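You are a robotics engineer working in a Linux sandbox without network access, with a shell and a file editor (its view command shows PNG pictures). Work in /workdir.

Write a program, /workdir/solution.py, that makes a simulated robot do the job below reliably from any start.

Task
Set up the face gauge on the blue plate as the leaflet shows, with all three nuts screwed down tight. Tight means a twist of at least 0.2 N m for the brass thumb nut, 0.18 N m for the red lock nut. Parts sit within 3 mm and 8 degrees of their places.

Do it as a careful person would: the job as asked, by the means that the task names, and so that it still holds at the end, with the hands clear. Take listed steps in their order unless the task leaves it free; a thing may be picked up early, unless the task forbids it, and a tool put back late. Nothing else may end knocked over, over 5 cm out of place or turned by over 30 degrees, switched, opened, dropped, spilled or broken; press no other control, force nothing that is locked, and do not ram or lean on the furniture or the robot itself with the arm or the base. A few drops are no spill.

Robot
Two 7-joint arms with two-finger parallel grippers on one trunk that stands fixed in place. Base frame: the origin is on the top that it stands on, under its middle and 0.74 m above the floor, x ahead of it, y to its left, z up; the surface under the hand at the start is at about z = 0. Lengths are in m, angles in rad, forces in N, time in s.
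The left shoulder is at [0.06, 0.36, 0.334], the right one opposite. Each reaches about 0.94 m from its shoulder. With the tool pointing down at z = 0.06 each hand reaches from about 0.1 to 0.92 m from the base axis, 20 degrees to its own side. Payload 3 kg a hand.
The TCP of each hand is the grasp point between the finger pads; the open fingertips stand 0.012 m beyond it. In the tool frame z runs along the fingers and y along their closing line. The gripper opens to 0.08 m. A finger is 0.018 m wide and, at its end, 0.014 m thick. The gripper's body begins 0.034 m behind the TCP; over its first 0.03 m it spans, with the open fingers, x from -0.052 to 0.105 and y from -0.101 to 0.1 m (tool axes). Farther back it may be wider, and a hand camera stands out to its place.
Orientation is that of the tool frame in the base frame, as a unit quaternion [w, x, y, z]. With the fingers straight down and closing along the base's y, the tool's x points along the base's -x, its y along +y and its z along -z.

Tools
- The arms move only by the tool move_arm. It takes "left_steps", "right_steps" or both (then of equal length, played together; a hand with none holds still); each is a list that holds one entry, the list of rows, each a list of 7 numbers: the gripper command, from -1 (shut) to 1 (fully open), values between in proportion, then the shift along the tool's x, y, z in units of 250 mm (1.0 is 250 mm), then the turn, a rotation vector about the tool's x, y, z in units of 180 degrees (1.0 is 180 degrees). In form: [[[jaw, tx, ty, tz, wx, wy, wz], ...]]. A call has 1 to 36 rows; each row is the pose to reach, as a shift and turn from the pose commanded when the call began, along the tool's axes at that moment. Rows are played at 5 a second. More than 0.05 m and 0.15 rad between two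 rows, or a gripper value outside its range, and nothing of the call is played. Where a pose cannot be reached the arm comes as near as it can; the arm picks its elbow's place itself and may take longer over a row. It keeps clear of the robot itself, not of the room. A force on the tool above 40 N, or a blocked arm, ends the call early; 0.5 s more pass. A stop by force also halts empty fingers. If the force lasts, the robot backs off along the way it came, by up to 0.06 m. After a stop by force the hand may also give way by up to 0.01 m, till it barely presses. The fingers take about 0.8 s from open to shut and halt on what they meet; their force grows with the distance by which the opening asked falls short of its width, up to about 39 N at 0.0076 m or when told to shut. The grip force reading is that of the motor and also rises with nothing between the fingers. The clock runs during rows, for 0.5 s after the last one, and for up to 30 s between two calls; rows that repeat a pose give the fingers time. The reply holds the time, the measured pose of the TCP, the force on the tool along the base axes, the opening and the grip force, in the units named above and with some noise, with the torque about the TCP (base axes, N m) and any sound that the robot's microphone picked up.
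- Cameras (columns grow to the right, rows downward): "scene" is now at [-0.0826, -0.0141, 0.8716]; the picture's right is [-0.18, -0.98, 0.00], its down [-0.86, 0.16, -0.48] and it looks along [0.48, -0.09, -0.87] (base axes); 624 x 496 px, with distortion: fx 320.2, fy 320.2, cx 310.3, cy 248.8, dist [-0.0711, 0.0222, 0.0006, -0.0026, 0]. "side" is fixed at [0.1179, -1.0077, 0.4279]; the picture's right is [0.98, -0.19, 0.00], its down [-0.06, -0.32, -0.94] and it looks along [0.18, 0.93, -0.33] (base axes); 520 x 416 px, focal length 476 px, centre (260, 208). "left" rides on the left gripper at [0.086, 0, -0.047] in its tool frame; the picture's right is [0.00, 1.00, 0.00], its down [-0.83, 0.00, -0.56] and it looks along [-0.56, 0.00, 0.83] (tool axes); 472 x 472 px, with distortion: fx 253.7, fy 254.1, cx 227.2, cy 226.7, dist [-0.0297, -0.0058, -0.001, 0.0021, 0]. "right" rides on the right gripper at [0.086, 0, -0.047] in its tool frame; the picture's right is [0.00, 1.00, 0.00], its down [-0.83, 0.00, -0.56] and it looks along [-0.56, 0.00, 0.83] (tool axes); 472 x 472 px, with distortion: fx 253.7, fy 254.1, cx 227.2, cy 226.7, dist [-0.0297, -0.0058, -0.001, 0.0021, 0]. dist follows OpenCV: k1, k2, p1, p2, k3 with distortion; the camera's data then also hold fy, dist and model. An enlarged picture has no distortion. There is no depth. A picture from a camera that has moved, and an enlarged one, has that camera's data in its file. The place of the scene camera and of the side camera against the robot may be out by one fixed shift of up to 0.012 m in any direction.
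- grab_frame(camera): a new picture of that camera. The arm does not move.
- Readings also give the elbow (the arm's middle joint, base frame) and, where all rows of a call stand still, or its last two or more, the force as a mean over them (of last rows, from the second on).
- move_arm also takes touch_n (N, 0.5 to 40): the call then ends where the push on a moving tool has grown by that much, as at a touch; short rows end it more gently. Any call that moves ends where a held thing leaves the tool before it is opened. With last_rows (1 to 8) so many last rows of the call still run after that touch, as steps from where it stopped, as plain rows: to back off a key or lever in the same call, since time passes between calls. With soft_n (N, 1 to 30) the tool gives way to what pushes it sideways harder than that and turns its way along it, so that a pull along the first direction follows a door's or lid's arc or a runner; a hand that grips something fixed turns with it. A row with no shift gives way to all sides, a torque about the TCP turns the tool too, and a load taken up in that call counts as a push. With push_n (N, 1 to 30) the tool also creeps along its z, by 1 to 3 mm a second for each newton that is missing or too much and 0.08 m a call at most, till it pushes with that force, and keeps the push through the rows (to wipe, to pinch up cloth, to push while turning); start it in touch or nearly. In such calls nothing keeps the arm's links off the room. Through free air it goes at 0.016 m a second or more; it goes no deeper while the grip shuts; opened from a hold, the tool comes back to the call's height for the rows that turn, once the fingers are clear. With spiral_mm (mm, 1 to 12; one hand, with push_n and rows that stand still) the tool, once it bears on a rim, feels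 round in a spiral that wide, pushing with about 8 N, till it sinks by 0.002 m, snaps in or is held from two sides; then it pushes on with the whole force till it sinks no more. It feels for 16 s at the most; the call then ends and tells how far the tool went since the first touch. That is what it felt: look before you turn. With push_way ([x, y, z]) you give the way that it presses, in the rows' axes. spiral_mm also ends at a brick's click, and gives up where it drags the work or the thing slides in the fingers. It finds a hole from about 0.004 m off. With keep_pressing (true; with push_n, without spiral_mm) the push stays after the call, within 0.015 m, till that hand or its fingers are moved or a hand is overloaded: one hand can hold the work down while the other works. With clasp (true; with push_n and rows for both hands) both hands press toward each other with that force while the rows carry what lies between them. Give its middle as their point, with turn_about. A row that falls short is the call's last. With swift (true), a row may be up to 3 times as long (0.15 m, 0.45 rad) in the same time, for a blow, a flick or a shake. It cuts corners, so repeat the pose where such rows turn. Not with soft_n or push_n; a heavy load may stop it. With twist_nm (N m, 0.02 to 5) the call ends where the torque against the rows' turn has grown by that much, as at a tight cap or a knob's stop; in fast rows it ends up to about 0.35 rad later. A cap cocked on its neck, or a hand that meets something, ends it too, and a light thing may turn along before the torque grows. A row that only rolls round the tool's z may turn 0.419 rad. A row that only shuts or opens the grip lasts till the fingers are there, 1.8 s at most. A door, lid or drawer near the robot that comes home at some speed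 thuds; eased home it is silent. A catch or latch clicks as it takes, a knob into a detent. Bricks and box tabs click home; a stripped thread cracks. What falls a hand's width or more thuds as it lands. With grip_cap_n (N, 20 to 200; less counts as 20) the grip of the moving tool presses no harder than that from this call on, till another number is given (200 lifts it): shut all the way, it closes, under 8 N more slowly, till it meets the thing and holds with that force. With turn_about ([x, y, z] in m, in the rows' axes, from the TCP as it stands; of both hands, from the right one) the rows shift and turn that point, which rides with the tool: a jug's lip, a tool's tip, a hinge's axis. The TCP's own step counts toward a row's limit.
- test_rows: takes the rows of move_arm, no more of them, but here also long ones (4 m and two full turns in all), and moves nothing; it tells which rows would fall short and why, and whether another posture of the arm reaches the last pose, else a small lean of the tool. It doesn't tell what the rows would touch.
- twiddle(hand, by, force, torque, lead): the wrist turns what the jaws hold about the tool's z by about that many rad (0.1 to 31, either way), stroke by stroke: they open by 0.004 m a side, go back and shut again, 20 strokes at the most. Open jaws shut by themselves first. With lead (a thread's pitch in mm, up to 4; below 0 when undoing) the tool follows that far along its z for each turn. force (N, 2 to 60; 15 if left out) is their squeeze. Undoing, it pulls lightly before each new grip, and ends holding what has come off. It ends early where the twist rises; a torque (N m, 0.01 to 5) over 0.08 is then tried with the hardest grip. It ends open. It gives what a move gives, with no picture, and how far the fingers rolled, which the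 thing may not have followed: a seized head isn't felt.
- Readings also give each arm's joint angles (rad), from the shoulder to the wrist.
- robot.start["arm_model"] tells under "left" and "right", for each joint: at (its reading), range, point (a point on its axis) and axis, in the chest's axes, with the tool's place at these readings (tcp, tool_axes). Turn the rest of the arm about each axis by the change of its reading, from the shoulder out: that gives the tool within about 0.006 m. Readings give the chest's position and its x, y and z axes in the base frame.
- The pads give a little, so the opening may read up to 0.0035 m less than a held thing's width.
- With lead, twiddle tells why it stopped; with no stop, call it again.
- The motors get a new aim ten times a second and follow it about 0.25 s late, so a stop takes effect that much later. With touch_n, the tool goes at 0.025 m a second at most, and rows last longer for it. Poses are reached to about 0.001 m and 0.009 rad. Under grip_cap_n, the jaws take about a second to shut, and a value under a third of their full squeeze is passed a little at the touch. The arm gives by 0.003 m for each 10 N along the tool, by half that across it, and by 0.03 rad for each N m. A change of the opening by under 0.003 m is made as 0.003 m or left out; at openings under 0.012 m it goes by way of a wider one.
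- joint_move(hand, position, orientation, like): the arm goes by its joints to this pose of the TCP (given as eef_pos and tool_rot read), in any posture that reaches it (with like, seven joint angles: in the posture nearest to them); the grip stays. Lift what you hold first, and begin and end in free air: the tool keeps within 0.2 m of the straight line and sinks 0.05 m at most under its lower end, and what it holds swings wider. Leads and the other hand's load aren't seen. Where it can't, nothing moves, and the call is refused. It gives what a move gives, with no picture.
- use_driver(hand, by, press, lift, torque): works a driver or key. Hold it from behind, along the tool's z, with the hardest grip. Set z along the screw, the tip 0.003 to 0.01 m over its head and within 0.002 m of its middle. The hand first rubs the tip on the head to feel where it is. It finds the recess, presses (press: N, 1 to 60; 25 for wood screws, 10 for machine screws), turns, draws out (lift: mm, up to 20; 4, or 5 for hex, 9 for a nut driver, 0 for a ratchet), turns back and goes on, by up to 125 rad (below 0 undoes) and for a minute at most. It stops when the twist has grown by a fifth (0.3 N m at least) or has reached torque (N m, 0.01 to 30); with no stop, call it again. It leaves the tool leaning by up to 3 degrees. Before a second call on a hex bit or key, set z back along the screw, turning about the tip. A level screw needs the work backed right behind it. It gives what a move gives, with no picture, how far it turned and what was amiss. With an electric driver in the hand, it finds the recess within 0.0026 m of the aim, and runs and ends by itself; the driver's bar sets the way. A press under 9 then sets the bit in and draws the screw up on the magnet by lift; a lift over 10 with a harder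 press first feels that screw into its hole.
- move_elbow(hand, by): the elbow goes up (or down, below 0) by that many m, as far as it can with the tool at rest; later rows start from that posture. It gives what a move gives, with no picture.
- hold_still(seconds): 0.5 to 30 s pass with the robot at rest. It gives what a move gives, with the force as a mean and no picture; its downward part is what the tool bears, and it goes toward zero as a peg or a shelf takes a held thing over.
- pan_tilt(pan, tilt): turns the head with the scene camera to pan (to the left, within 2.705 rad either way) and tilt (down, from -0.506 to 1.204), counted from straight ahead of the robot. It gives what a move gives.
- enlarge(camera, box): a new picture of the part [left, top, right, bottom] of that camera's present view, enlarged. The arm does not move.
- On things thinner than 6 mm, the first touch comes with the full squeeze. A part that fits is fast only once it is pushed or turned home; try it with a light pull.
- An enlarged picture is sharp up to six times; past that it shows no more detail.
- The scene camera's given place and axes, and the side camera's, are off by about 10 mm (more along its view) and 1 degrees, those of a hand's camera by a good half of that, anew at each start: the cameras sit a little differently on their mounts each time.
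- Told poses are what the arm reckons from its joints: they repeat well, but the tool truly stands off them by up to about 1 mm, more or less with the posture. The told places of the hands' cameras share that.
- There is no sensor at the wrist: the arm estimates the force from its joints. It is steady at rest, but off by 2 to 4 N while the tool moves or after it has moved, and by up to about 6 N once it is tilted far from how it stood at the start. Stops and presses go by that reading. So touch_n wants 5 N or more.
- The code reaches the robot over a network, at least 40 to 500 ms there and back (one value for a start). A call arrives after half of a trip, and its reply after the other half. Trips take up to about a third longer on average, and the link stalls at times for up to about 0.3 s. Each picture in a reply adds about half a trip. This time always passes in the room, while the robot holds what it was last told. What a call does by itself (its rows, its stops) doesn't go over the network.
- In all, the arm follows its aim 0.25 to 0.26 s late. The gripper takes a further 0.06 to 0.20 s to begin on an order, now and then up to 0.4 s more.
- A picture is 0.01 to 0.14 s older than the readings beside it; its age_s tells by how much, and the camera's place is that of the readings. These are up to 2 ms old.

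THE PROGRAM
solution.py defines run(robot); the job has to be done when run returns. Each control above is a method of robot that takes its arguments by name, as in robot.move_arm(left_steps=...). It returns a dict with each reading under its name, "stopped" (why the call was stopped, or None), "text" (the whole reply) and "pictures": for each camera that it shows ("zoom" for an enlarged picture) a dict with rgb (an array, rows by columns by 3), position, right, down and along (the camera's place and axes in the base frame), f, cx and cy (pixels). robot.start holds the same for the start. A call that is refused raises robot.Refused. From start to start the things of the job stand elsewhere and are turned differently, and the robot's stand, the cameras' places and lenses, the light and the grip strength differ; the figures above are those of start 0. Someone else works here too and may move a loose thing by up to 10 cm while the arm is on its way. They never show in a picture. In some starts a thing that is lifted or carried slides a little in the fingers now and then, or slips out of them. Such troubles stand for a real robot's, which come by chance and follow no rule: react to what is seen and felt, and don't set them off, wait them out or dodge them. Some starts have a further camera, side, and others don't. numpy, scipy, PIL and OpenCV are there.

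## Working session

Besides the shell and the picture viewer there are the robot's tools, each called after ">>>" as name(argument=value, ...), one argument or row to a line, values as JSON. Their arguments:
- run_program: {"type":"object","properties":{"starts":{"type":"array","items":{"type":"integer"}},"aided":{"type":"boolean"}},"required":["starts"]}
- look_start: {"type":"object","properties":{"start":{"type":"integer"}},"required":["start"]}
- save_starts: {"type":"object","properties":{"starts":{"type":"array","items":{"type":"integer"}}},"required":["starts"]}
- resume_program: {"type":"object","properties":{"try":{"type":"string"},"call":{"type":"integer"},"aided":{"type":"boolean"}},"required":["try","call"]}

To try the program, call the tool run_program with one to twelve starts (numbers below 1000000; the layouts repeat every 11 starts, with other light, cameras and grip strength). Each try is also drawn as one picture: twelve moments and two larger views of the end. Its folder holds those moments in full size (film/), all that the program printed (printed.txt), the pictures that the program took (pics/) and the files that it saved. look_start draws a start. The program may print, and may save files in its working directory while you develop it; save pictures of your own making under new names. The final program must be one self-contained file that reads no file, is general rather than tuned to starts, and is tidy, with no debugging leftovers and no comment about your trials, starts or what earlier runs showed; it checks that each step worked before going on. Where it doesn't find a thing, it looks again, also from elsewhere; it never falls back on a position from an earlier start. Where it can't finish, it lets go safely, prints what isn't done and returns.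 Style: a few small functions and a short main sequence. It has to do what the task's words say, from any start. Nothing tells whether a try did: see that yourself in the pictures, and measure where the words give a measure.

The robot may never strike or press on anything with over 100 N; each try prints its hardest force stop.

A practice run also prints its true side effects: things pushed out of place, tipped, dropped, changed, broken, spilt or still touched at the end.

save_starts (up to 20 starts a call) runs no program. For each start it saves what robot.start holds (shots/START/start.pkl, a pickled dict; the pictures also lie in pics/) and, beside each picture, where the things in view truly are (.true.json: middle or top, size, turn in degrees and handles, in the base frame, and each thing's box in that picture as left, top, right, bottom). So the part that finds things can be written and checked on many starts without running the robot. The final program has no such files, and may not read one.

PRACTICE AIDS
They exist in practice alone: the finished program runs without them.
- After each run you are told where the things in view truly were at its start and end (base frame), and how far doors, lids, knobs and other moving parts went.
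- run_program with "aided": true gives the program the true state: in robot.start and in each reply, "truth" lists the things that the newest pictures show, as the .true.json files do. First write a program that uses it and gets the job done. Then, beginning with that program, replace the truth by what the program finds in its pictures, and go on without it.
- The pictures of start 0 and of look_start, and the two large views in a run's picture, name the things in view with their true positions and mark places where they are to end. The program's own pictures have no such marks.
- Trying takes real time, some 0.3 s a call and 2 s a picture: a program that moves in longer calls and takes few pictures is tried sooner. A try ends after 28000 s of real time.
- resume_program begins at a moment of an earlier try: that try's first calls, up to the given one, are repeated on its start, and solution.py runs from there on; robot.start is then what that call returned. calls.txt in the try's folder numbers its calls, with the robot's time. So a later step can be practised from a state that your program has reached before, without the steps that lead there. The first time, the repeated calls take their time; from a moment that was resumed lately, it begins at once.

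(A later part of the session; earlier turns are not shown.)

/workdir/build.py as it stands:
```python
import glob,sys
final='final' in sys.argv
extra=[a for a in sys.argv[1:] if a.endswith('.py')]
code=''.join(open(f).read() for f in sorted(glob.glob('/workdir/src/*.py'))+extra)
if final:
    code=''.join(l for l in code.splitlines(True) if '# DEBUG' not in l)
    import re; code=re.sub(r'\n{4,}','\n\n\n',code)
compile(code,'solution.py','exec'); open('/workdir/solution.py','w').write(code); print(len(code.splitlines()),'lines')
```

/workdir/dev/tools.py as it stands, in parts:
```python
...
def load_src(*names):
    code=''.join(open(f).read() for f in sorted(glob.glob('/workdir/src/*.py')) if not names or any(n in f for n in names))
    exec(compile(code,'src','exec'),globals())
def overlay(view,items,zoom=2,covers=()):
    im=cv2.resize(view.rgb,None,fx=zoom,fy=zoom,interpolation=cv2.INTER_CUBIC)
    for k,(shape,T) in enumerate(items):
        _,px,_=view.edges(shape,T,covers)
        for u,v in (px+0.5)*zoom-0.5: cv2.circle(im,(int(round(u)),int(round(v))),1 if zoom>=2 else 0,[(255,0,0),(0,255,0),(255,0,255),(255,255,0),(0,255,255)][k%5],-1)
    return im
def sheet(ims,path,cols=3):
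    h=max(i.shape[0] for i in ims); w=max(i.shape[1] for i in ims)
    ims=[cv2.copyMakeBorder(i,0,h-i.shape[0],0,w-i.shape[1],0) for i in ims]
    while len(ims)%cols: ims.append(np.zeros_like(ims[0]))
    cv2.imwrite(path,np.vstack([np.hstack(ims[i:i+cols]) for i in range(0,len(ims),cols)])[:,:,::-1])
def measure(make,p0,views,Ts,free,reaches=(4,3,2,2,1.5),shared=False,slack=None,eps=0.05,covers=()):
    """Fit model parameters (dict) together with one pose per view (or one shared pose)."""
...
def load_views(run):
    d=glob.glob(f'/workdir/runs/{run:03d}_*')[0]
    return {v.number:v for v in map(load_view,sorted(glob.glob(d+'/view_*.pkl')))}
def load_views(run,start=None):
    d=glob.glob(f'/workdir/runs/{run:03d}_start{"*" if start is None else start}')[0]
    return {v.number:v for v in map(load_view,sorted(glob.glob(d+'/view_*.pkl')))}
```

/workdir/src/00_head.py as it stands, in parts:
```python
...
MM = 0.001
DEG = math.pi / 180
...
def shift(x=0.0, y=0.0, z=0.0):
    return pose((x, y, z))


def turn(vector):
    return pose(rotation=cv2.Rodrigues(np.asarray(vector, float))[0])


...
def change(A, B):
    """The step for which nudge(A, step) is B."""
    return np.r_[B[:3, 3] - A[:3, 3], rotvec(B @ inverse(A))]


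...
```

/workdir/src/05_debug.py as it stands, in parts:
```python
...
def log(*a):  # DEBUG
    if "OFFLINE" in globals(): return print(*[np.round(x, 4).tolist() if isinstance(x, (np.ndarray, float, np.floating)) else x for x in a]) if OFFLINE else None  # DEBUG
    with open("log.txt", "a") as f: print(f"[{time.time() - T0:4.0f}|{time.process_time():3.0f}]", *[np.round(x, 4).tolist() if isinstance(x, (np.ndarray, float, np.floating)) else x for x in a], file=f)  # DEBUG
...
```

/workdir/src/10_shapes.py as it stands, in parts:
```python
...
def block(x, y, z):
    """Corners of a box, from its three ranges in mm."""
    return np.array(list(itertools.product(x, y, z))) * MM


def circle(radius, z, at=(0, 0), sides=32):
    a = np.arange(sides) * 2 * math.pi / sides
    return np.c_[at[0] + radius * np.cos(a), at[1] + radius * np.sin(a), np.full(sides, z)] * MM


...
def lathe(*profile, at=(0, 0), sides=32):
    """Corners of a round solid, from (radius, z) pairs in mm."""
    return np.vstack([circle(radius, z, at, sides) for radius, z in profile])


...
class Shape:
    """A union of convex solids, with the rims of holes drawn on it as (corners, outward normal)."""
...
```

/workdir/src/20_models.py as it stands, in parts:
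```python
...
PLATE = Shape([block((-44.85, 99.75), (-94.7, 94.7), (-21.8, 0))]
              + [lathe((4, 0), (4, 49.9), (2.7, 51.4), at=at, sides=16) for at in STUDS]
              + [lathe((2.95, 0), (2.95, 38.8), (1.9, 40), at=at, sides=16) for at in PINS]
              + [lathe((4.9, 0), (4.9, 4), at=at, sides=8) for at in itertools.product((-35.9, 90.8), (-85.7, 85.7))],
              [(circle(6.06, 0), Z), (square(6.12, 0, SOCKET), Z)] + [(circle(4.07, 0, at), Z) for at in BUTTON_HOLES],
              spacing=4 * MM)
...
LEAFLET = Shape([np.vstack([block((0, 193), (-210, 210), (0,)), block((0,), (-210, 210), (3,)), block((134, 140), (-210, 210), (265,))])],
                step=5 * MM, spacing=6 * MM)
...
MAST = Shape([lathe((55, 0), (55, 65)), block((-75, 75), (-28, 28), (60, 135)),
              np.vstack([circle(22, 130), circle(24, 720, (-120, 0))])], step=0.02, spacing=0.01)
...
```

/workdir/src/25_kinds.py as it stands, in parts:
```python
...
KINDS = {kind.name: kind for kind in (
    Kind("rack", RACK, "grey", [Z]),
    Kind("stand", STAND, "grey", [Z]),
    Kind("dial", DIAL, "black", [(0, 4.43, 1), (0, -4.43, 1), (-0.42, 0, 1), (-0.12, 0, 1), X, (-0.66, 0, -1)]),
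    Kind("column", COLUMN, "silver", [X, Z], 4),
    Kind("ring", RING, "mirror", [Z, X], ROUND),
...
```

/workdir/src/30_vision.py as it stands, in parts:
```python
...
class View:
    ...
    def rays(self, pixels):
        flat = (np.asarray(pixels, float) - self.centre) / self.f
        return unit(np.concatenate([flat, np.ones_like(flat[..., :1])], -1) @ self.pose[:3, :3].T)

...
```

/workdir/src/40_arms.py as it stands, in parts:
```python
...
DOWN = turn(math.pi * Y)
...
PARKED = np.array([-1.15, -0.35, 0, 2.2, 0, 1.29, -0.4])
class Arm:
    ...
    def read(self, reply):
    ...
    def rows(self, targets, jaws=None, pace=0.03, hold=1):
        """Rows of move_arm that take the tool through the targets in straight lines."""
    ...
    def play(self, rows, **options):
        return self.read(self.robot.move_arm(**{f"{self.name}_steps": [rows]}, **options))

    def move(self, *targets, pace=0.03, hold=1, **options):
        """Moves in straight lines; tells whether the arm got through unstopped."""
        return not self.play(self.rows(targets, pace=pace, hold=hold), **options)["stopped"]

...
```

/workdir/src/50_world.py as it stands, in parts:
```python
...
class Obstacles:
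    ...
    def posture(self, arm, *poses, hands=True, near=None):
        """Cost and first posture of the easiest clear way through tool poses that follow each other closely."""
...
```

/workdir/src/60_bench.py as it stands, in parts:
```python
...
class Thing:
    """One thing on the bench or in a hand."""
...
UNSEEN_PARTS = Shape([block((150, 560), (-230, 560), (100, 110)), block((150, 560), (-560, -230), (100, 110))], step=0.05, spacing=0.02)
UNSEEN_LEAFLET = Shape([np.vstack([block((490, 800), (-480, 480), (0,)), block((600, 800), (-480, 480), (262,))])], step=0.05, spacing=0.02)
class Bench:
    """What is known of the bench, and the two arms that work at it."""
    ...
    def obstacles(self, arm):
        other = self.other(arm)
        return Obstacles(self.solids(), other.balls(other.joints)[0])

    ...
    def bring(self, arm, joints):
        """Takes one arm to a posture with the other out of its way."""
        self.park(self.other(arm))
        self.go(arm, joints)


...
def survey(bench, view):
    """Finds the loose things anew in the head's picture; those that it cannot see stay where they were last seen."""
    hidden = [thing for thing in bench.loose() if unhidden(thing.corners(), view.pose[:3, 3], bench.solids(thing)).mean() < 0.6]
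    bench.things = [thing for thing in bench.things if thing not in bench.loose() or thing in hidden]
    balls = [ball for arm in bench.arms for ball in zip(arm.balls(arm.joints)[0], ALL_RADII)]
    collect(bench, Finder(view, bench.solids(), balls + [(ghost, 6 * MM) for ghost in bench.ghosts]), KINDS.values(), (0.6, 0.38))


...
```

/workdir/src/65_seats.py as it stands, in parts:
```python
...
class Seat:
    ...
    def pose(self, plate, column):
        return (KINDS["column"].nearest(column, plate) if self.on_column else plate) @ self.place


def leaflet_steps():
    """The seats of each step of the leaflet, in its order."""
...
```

View /workdir/view/a.png

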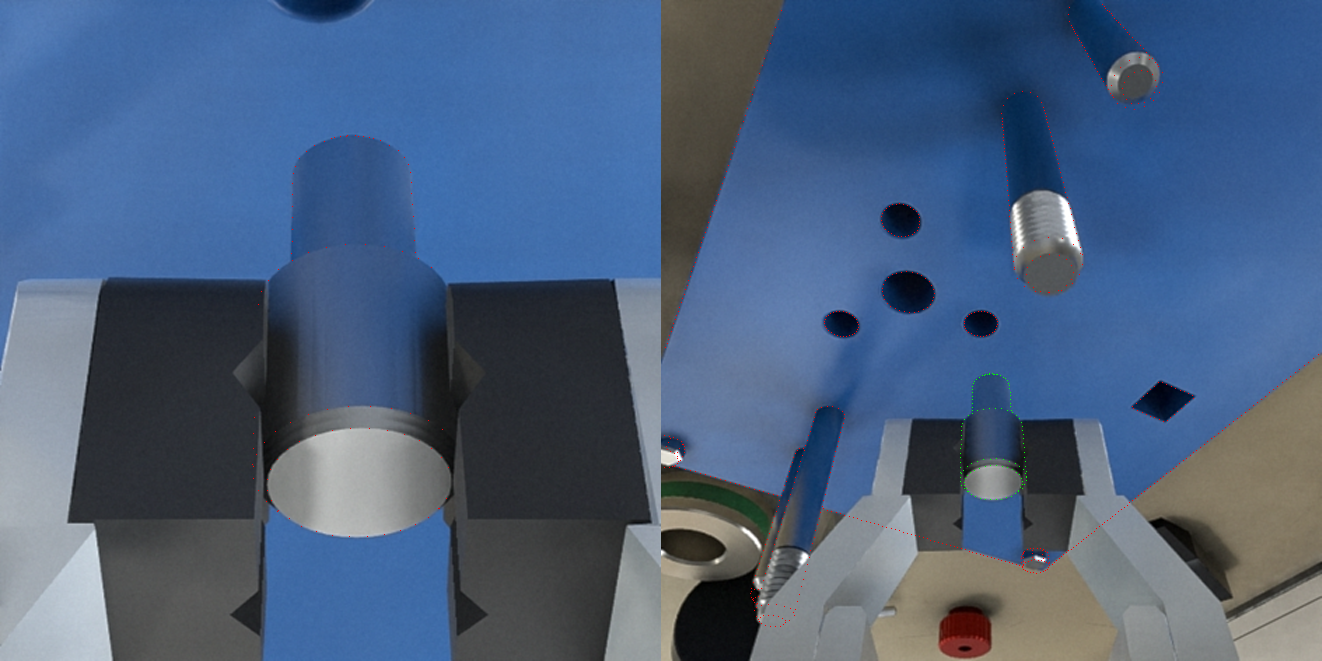

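```bash
cd /workdir && cat > dev/harness.py <<'EOF'


def count_calls(robot, first=0):
    class Counting:
        calls = first
        def __getattr__(self, name):
            value = getattr(robot, name)
            if name in ("start", "Refused"): return value
            def call(**k):
                reply = value(**k)
                Counting.calls += 1
                return reply
            return call
    return Counting()

def save_state(bench, steps, tag):
    state = dict(plate=bench.plate, head=bench.head_mount, mounts=[a.mount for a in bench.arms], leaflet=bench.fixtures.get(LEAFLET), jaws=[a.jaws for a in bench.arms],
                 things=[(t.kind.name, t.pose, t.seated) for t in bench.things], seats=[[bench.things.index(s.thing) if s.thing in bench.things else None for s in step] for step in steps],
                 start={k: bench.robot.start[k] for k in ("arm_model", "chest position")}, calls=bench.robot.calls,
                 lens={a.name: {k: v for k, v in bench.robot.start["pictures"][a.name].items() if k in ("f", "cx", "cy")} for a in bench.arms})
    pickle.dump(state, open(f"state_{bench.robot.calls}.pkl", "wb")); log("STATE", tag, bench.robot.calls)

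def resumed(robot):
    import base64
    s = pickle.loads(base64.b64decode(STATE))
    robot.start.update(s["start"]); robot.start["pictures"] = {k: {**v, "rgb": np.zeros((472, 472, 3), np.uint8)} for k, v in s["lens"].items()}
    bench = Bench(count_calls(robot, s["calls"])); steps = leaflet_steps()
    del bench.fixtures[UNSEEN_PARTS], bench.fixtures[UNSEEN_LEAFLET]
    bench.plate, bench.head_mount = s["plate"], s["head"]; bench.fixtures[PLATE], bench.fixtures[LEAFLET] = [s["plate"]], s["leaflet"]
    for a, m, j in zip(bench.arms, s["mounts"], s["jaws"]): a.mount, a.jaws = m, j
    for name, T, seated in s["things"]:
        bench.things.append(Thing(KINDS[name], T)); bench.things[-1].seated = seated
    for step, ids in zip(steps, s["seats"]):
        for seat, i in zip(step, ids): seat.thing = None if i is None else bench.things[i]
    return bench, steps
EOF
cat > dev/mkstate.py <<'EOF'
# python dev/mkstate.py RUNDIR CALL -> dev/state.py
import sys,pickle,base64
s=pickle.load(open(f'runs/{sys.argv[1]}/state_{sys.argv[2]}.pkl','rb'))
if 'start' not in s:
    st=pickle.load(open('shots/0/start.pkl','rb')); s['start']={k:st[k] for k in ('arm_model','chest position')}; s['calls']=int(sys.argv[2])
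    s['lens']={a:{k:st['pictures'][a][k] for k in ('f','cx','cy')} for a in ('left','right')}
open('dev/state.py','w').write('\nSTATE = %r\n'%base64.b64encode(pickle.dumps(s)).decode())
EOF
cat > dev/exp2.py <<'EOF'

def run(robot):
    bench, steps = resumed(robot)
    arm = bench.arms[0]
    def err(T): return (change(T, arm.tool) / [MM, MM, MM, DEG, DEG, DEG]).round(2)
    T = shift(0.31, 0, 0.14) @ turn(1.0 * Z) @ DOWN
    bench.bring(arm, bench.obstacles(arm).posture(arm, T)[1]); log("jump", err(T))
    for i in range(2): arm.read(robot.hold_still(seconds=1)); log(" still", err(T))
    T = shift(z=-0.03) @ T
    for i in range(5): arm.move(T, hold=2); log("move", err(T))
    for i in range(2): arm.read(robot.hold_still(seconds=1)); log(" still", err(T))
    for i in range(2): arm.play(arm.rows([arm.tool], hold=2)); log(" zero", err(T))
    for d in ((0.0005, 0, 0), (0, 0.0005, 0), (-0.001, 0, 0), (0, -0.001, 0), (0, 0, 0.001), (0.003, 0, 0), (0, 0, -0.01), (0, 0, 0.02)):
        A = shift(*d) @ arm.tool; arm.move(A, hold=2); log("step", np.array(d) / MM, err(A))
    A = shift(z=-0.02) @ arm.tool; arm.move(A, hold=2, pace=0.002, touch_n=10); log("touch", err(A))
    A = shift(z=0.02) @ arm.tool; arm.move(A, hold=2, pace=0.002); log("slow", err(A))
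    A = shift(z=-0.02) @ arm.tool; arm.move(A, hold=2, pace=0.002); log("slow", err(A))
EOF
python dev/mkstate.py 010_start10 73; python build.py dev/harness.py dev/state.py dev/exp2.py; sed -n 70,75p runs/010_start10/calls.txt
```

```text
1733 lines
70 145.2 s enlarge
71 147.8 s joint_move
72 148.8 s hold_still
73 148.9 s enlarge
74 152.4 s joint_move
75 155.0 s joint_move
```

>>> resume_program(
  try="010_start10",
  call=73,
  aided=true,
)

```text
start 10: the program crashed; ended at 149 s after 0 calls; force stops 0; side effects: none; picture: runs/011_start10/film.png
truly, at the start (base frame, m): rest button middle [0.506, 0.297, 0.012], turned -49.0 degrees; rest button middle [0.162, 0.204, 0.012], turned 112.0 degrees; rest button middle [0.484, -0.012, 0.012], turned -146.0 degrees; centring pilot middle [0.221, -0.048, 0.025], turned 146.0 degrees; green-banded ring middle [0.279, -0.166, 0.008], turned -37.0 degrees; riser sleeve middle [0.163, -0.038, 0.014], turned -172.0 degrees; strap clamp middle [0.192, 0.073, 0.006], turned 98.0 degrees; riser sleeve middle [0.369, -0.315, 0.014], turned -35.0 degrees; strap clamp middle [0.464, -0.1, 0.006], turned -26.0 degrees; square column middle [0.322, 0.22, 0.056], turned -83.0 degrees; dial gauge middle [0.328, -0.175, 0.015], turned 8.0 degrees; brass thumb nut middle [0.377, -0.457, 0.008], turned 137.0 degrees; brass thumb nut middle [0.078, -0.215, 0.008], turned -57.0 degrees; red lock nut middle [0.413, -0.196, 0.008], turned 17.0 degrees; dial stand middle [0.425, 0.19, 0.025], turned -90.0 degrees; leaflet middle [0.62, -0.082, 0.133], turned -91.0 degrees
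truly, at the end (base frame, m): rest button middle [0.506, 0.297, 0.012], turned -49.0 degrees; rest button middle [0.162, 0.204, 0.012], turned 112.0 degrees; rest button middle [0.484, -0.012, 0.012], turned -146.0 degrees; centring pilot middle [0.221, -0.048, 0.025], turned 146.0 degrees; green-banded ring middle [0.279, -0.166, 0.008], turned -37.0 degrees; riser sleeve middle [0.163, -0.038, 0.014], turned -172.0 degrees; strap clamp middle [0.192, 0.073, 0.006], turned 98.0 degrees; riser sleeve middle [0.369, -0.315, 0.014], turned -35.0 degrees; strap clamp middle [0.464, -0.1, 0.006], turned -26.0 degrees; square column middle [0.322, 0.22, 0.056], turned -83.0 degrees; dial gauge middle [0.328, -0.175, 0.015], turned 8.0 degrees; brass thumb nut middle [0.377, -0.457, 0.008], turned 137.0 degrees; brass thumb nut middle [0.078, -0.215, 0.008], turned -57.0 degrees; red lock nut middle [0.413, -0.196, 0.008], turned 17.0 degrees; leaflet middle [0.62, -0.082, 0.133], turned -91.0 degrees; dial stand middle [0.425, 0.19, 0.025], turned -90.0 degrees
Traceback (most recent call last):
  File "solution.py", line 1723, in run
    bench.bring(arm, bench.obstacles(arm).posture(arm, T)[1]); log("jump", err(T))
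                     ~~~~~~~~~~~~~~~~~~~~~~~~~~~~~~~~~~~~^^^
TypeError: 'NoneType' object is not subscriptable
```

```bash
cd /workdir && sed -i 's/^    bench.bring(arm, bench.obstacles/    bench.park(bench.arms[1]); bench.bring(arm, bench.obstacles/' dev/exp2.py && python build.py dev/harness.py dev/state.py dev/exp2.py
```

```text
1733 lines
```

>>> resume_program(
  try="010_start10",
  call=73,
  aided=true,
)

```text
start 10: the program ran to its end; ended at 194 s after 26 calls; force stops 0; side effects: none; picture: runs/012_start10/film.png
truly, at the start (base frame, m): rest button middle [0.506, 0.297, 0.012], turned -49.0 degrees; rest button middle [0.162, 0.204, 0.012], turned 112.0 degrees; rest button middle [0.484, -0.012, 0.012], turned -146.0 degrees; centring pilot middle [0.221, -0.048, 0.025], turned 146.0 degrees; green-banded ring middle [0.279, -0.166, 0.008], turned -37.0 degrees; riser sleeve middle [0.163, -0.038, 0.014], turned -172.0 degrees; strap clamp middle [0.192, 0.073, 0.006], turned 98.0 degrees; riser sleeve middle [0.369, -0.315, 0.014], turned -35.0 degrees; strap clamp middle [0.464, -0.1, 0.006], turned -26.0 degrees; square column middle [0.322, 0.22, 0.056], turned -83.0 degrees; dial gauge middle [0.328, -0.175, 0.015], turned 8.0 degrees; brass thumb nut middle [0.377, -0.457, 0.008], turned 137.0 degrees; brass thumb nut middle [0.078, -0.215, 0.008], turned -57.0 degrees; red lock nut middle [0.413, -0.196, 0.008], turned 17.0 degrees; dial stand middle [0.425, 0.19, 0.025], turned -90.0 degrees; leaflet middle [0.62, -0.082, 0.133], turned -91.0 degrees
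truly, at the end (base frame, m): rest button middle [0.506, 0.297, 0.012], turned -49.0 degrees; rest button middle [0.162, 0.204, 0.012], turned 112.0 degrees; rest button middle [0.484, -0.012, 0.012], turned -146.0 degrees; centring pilot middle [0.221, -0.048, 0.025], turned 146.0 degrees; green-banded ring middle [0.279, -0.166, 0.008], turned -37.0 degrees; riser sleeve middle [0.163, -0.038, 0.014], turned -172.0 degrees; strap clamp middle [0.192, 0.073, 0.006], turned 98.0 degrees; riser sleeve middle [0.369, -0.315, 0.014], turned -35.0 degrees; strap clamp middle [0.464, -0.1, 0.006], turned -26.0 degrees; square column middle [0.322, 0.22, 0.056], turned -83.0 degrees; dial gauge middle [0.328, -0.175, 0.015], turned 8.0 degrees; brass thumb nut middle [0.377, -0.457, 0.008], turned 137.0 degrees; brass thumb nut middle [0.078, -0.215, 0.008], turned -57.0 degrees; red lock nut middle [0.413, -0.196, 0.008], turned 17.0 degrees; dial stand middle [0.425, 0.19, 0.025], turned -90.0 degrees; pin rack middle [0.296, 0.231, 0.011], turned -83.0 degrees
```

```bash
cd /workdir && cut -c11-200 runs/012_start10/log.txt
```

```text
 jump [-0.6, -0.2, 0.0, -0.05, 0.1, -0.17]
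  still [-0.3, -0.2, 0.1, -0.05, 0.1, -0.17]
  still [-0.3, -0.2, 0.1, -0.05, 0.1, -0.17]
 move [0.4, 0.6, -0.1, 0.11, -0.2, 0.09]
 move [0.2, -0.5, -0.2, 0.11, -0.2, 0.09]
 move [-0.1, -0.4, 0.2, 0.09, 0.31, 0.09]
 move [-0.1, 0.6, 0.1, -0.46, -0.12, 0.09]
 move [0.1, -0.3, -0.0, 0.19, 0.37, -0.42]
  still [0.1, -0.4, -0.0, 0.09, 0.31, -0.42]
  still [0.1, -0.4, -0.0, 0.09, 0.31, -0.42]
  zero [0.1, -0.4, 0.1, 0.09, 0.31, -0.42]
  zero [0.1, -0.4, -0.0, 0.09, 0.31, -0.42]
 step [0.5, 0.0, 0.0] [0.3, -0.2, 0.0, 0.0, 0.0, 0.0]
 step [0.0, 0.5, 0.0] [0.1, 0.6, -0.1, 0.0, 0.0, 0.0]
 step [-1.0, 0.0, 0.0] [-0.2, 0.3, 0.1, 0.0, 0.0, 0.0]
 step [0.0, -1.0, 0.0] [0.3, -0.2, -0.2, 0.0, 0.0, 0.0]
 step [0.0, 0.0, 1.0] [-0.5, -0.2, 0.3, 0.1, 0.05, -0.0]
 step [3.0, 0.0, 0.0] [-0.3, -0.1, -0.3, -0.1, -0.05, 0.0]
 step [0.0, 0.0, -10.0] [0.4, 0.0, 0.3, 0.0, 0.0, 0.0]
 step [0.0, 0.0, 20.0] [0.1, 0.2, 0.0, 0.0, 0.0, 0.0]
 touch [0.0, 0.0, 0.2, 0.0, 0.0, 0.0]
 slow [0.0, 0.0, -0.7, 0.0, 0.0, 0.0]
 slow [-0.3, -0.1, 0.3, 0.0, 0.0, 0.0]
```

```bash
cd /workdir && cat > dev/t20.py <<'EOF'
exec(open('/workdir/dev/tools.py').read()); load_src()
V=load_views(10,10); S=pickle.load(open('runs/010_start10/state_73.pkl','rb')); P=S['plate']
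class R: pass
r=R(); r.start=pickle.load(open('shots/0/start.pkl','rb')); b=Bench(r)
for a in b.arms: a.joints=PARKED
v=V[1]; v.pose=v.told@S['head']; del b.fixtures[UNSEEN_PARTS],b.fixtures[UNSEEN_LEAFLET]; b.fixtures[PLATE]=[P]; b.fixtures[LEAFLET]=S['leaflet']
OFFLINE=False
survey(b,v); print([t.kind.name for t in b.things])
ims=[]
for k in range(17,23):
    ims.append(overlay(V[k],[(MAST,np.eye(4))],zoom=1)); print(k,V[k].pose[:3,3].round(3))
sheet(ims,'view/a.png',3)
EOF
python dev/t20.py
```

```text
['rack', 'stand', 'dial', 'column', 'ring', 'clamp', 'clamp', 'pilot', 'red nut', 'brass nut', 'brass nut', 'sleeve', 'sleeve', 'button', 'button', 'button']
17 [0.295 0.088 0.185]
18 [0.141 0.127 0.314]
19 [ 0.138 -0.2    0.257]
20 [ 0.286 -0.081  0.174]
21 [ 0.143 -0.123  0.297]
22 [0.131 0.195 0.243]
```

View /workdir/view/a.png

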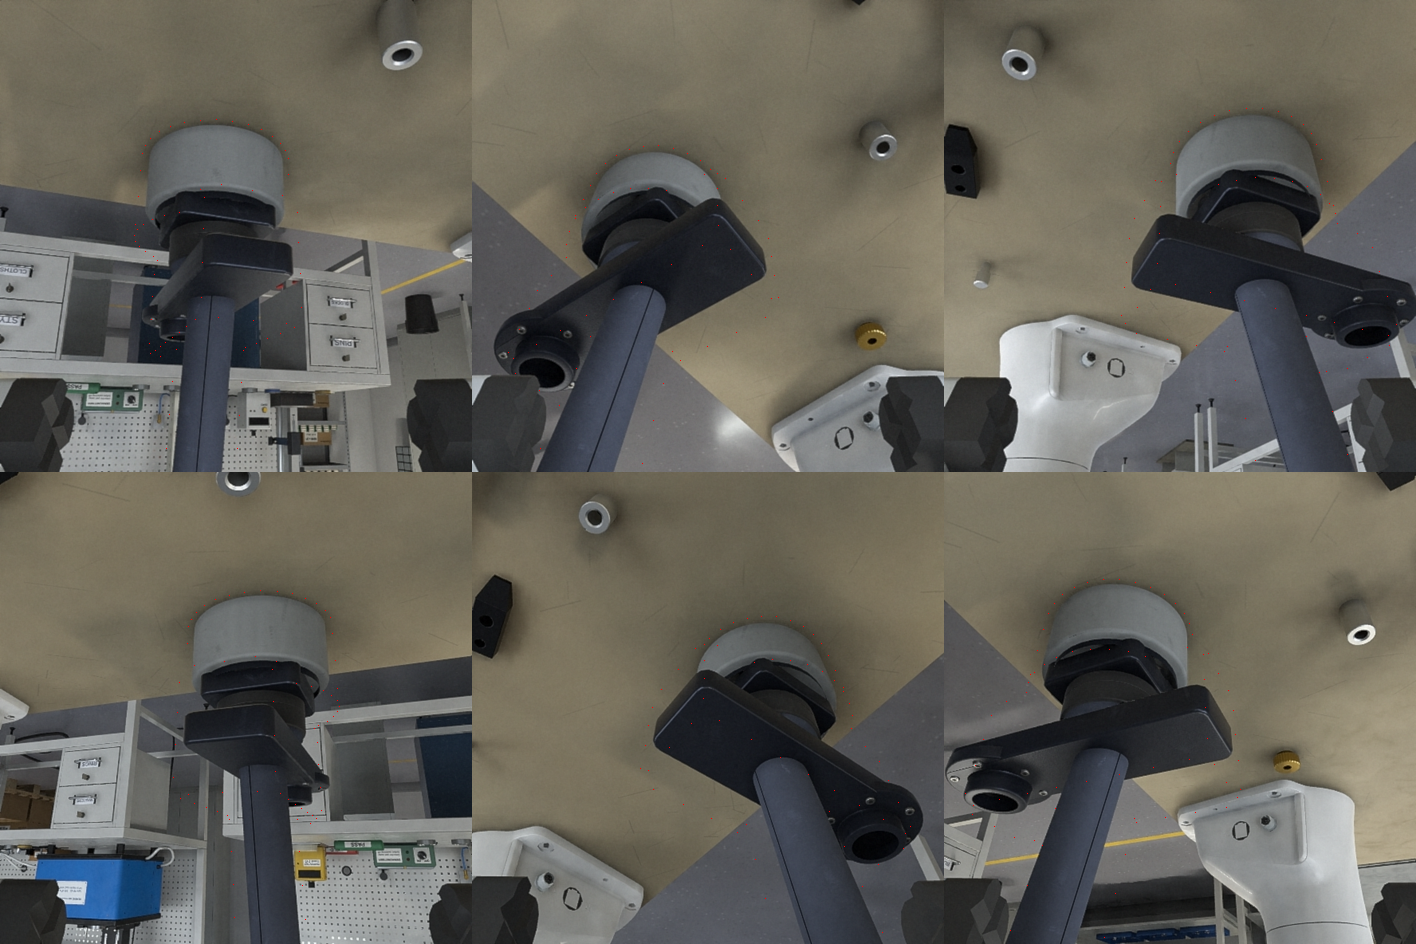

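```bash
cd /workdir && cat > dev/t21.py <<'EOF'
exec(open('/workdir/dev/tools.py').read()); load_src()
V=load_views(10,10)
def tri(*obs):
    A=np.zeros((3,3)); b=np.zeros(3)
    for k,p in obs:
        d=V[k].rays(np.array(p,float)); M=np.eye(3)-np.outer(d,d); A+=M; b+=M@V[k].pose[:3,3]
    return (np.linalg.solve(A,b)/MM).round(1)
print('front top y>0',tri((18,(250,210)),(21,(183,266)),(19,(190,280))),'y<0',tri((18,(293,268)),(21,(233,213)),(19,(221,243))))
print('pole base',tri((18,(168,297)),(21,(308,297)),(19,(318,290)),(22,(157,287))))
print('rear boss',tri((18,(68,372)),(21,(403,373)),(19,(430,335)),(22,(50,327))))
def make(p):
    return Shape([lathe((p['r'],0),(p['r'],p['h'])),block((-110,p['x1']),(-p['w'],p['w']),(p['z0'],p['z1'])),np.vstack([circle(p['pr'],p['z1'],(p['px'],0)),circle(p['pr'],400,(p['px2'],0))])],step=3*MM,spacing=0.02)
p=dict(r=50,h=50,x1=72,w=27,z0=125,z1=145,pr=16,px=0,px2=0)
vs=[V[k] for k in range(17,23)]
for reach in ((12,10,8,6),(5,4,3,2)):
    p,_=measure(make,p,vs,[np.eye(4)],list(p),reach,shared=True,slack=np.full(6,1e-5))
sheet([overlay(v,[(make(p),np.eye(4))],zoom=1)[100:400] for v in vs],'view/a.png',3)
EOF
python dev/t21.py
```

```text
front top y>0 [ 72.3  22.4 103.6] y<0 [ 71.  -22.7 105.7]
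pole base [ -2.5  -0.2 102.8]
rear boss [-82.8  -0.3 117.2]
{'r': 49.49, 'h': 47.7, 'x1': 78.18, 'w': 28.37, 'z0': 125.54, 'z1': 143.97, 'pr': 18.05, 'px': -1.02, 'px2': 3.22} rms [1.94 1.81 1.9  2.   1.87 1.9 ]
{'r': 49.63, 'h': 47.1, 'x1': 79.51, 'w': 28.92, 'z0': 125.81, 'z1': 143.71, 'pr': 18.51, 'px': -0.91, 'px2': 2.76} rms [0.9  0.82 0.89 0.87 0.78 1.05]
```

```bash
cd /workdir && sed -i 's/x1=72,w=27,z0=125,z1=145,pr=16/x1=74,w=25,z0=88,z1=105,pr=15/; s/((12,10,8,6),(5,4,3,2))/((8,6,5),(4,3,2))/' dev/t21.py && python dev/t21.py | tail -2
```

```text
{'r': 49.61, 'h': 48.59, 'x1': 73.37, 'w': 25.59, 'z0': 88.05, 'z1': 106.28, 'pr': 15.02, 'px': -2.21, 'px2': 0.63} rms [1.31 1.29 1.25 1.21 1.23 1.37]
{'r': 49.74, 'h': 48.64, 'x1': 73.46, 'w': 25.55, 'z0': 87.87, 'z1': 106.46, 'pr': 15.05, 'px': -1.9, 'px2': -0.52} rms [0.81 0.72 0.71 0.63 0.74 0.99]
```

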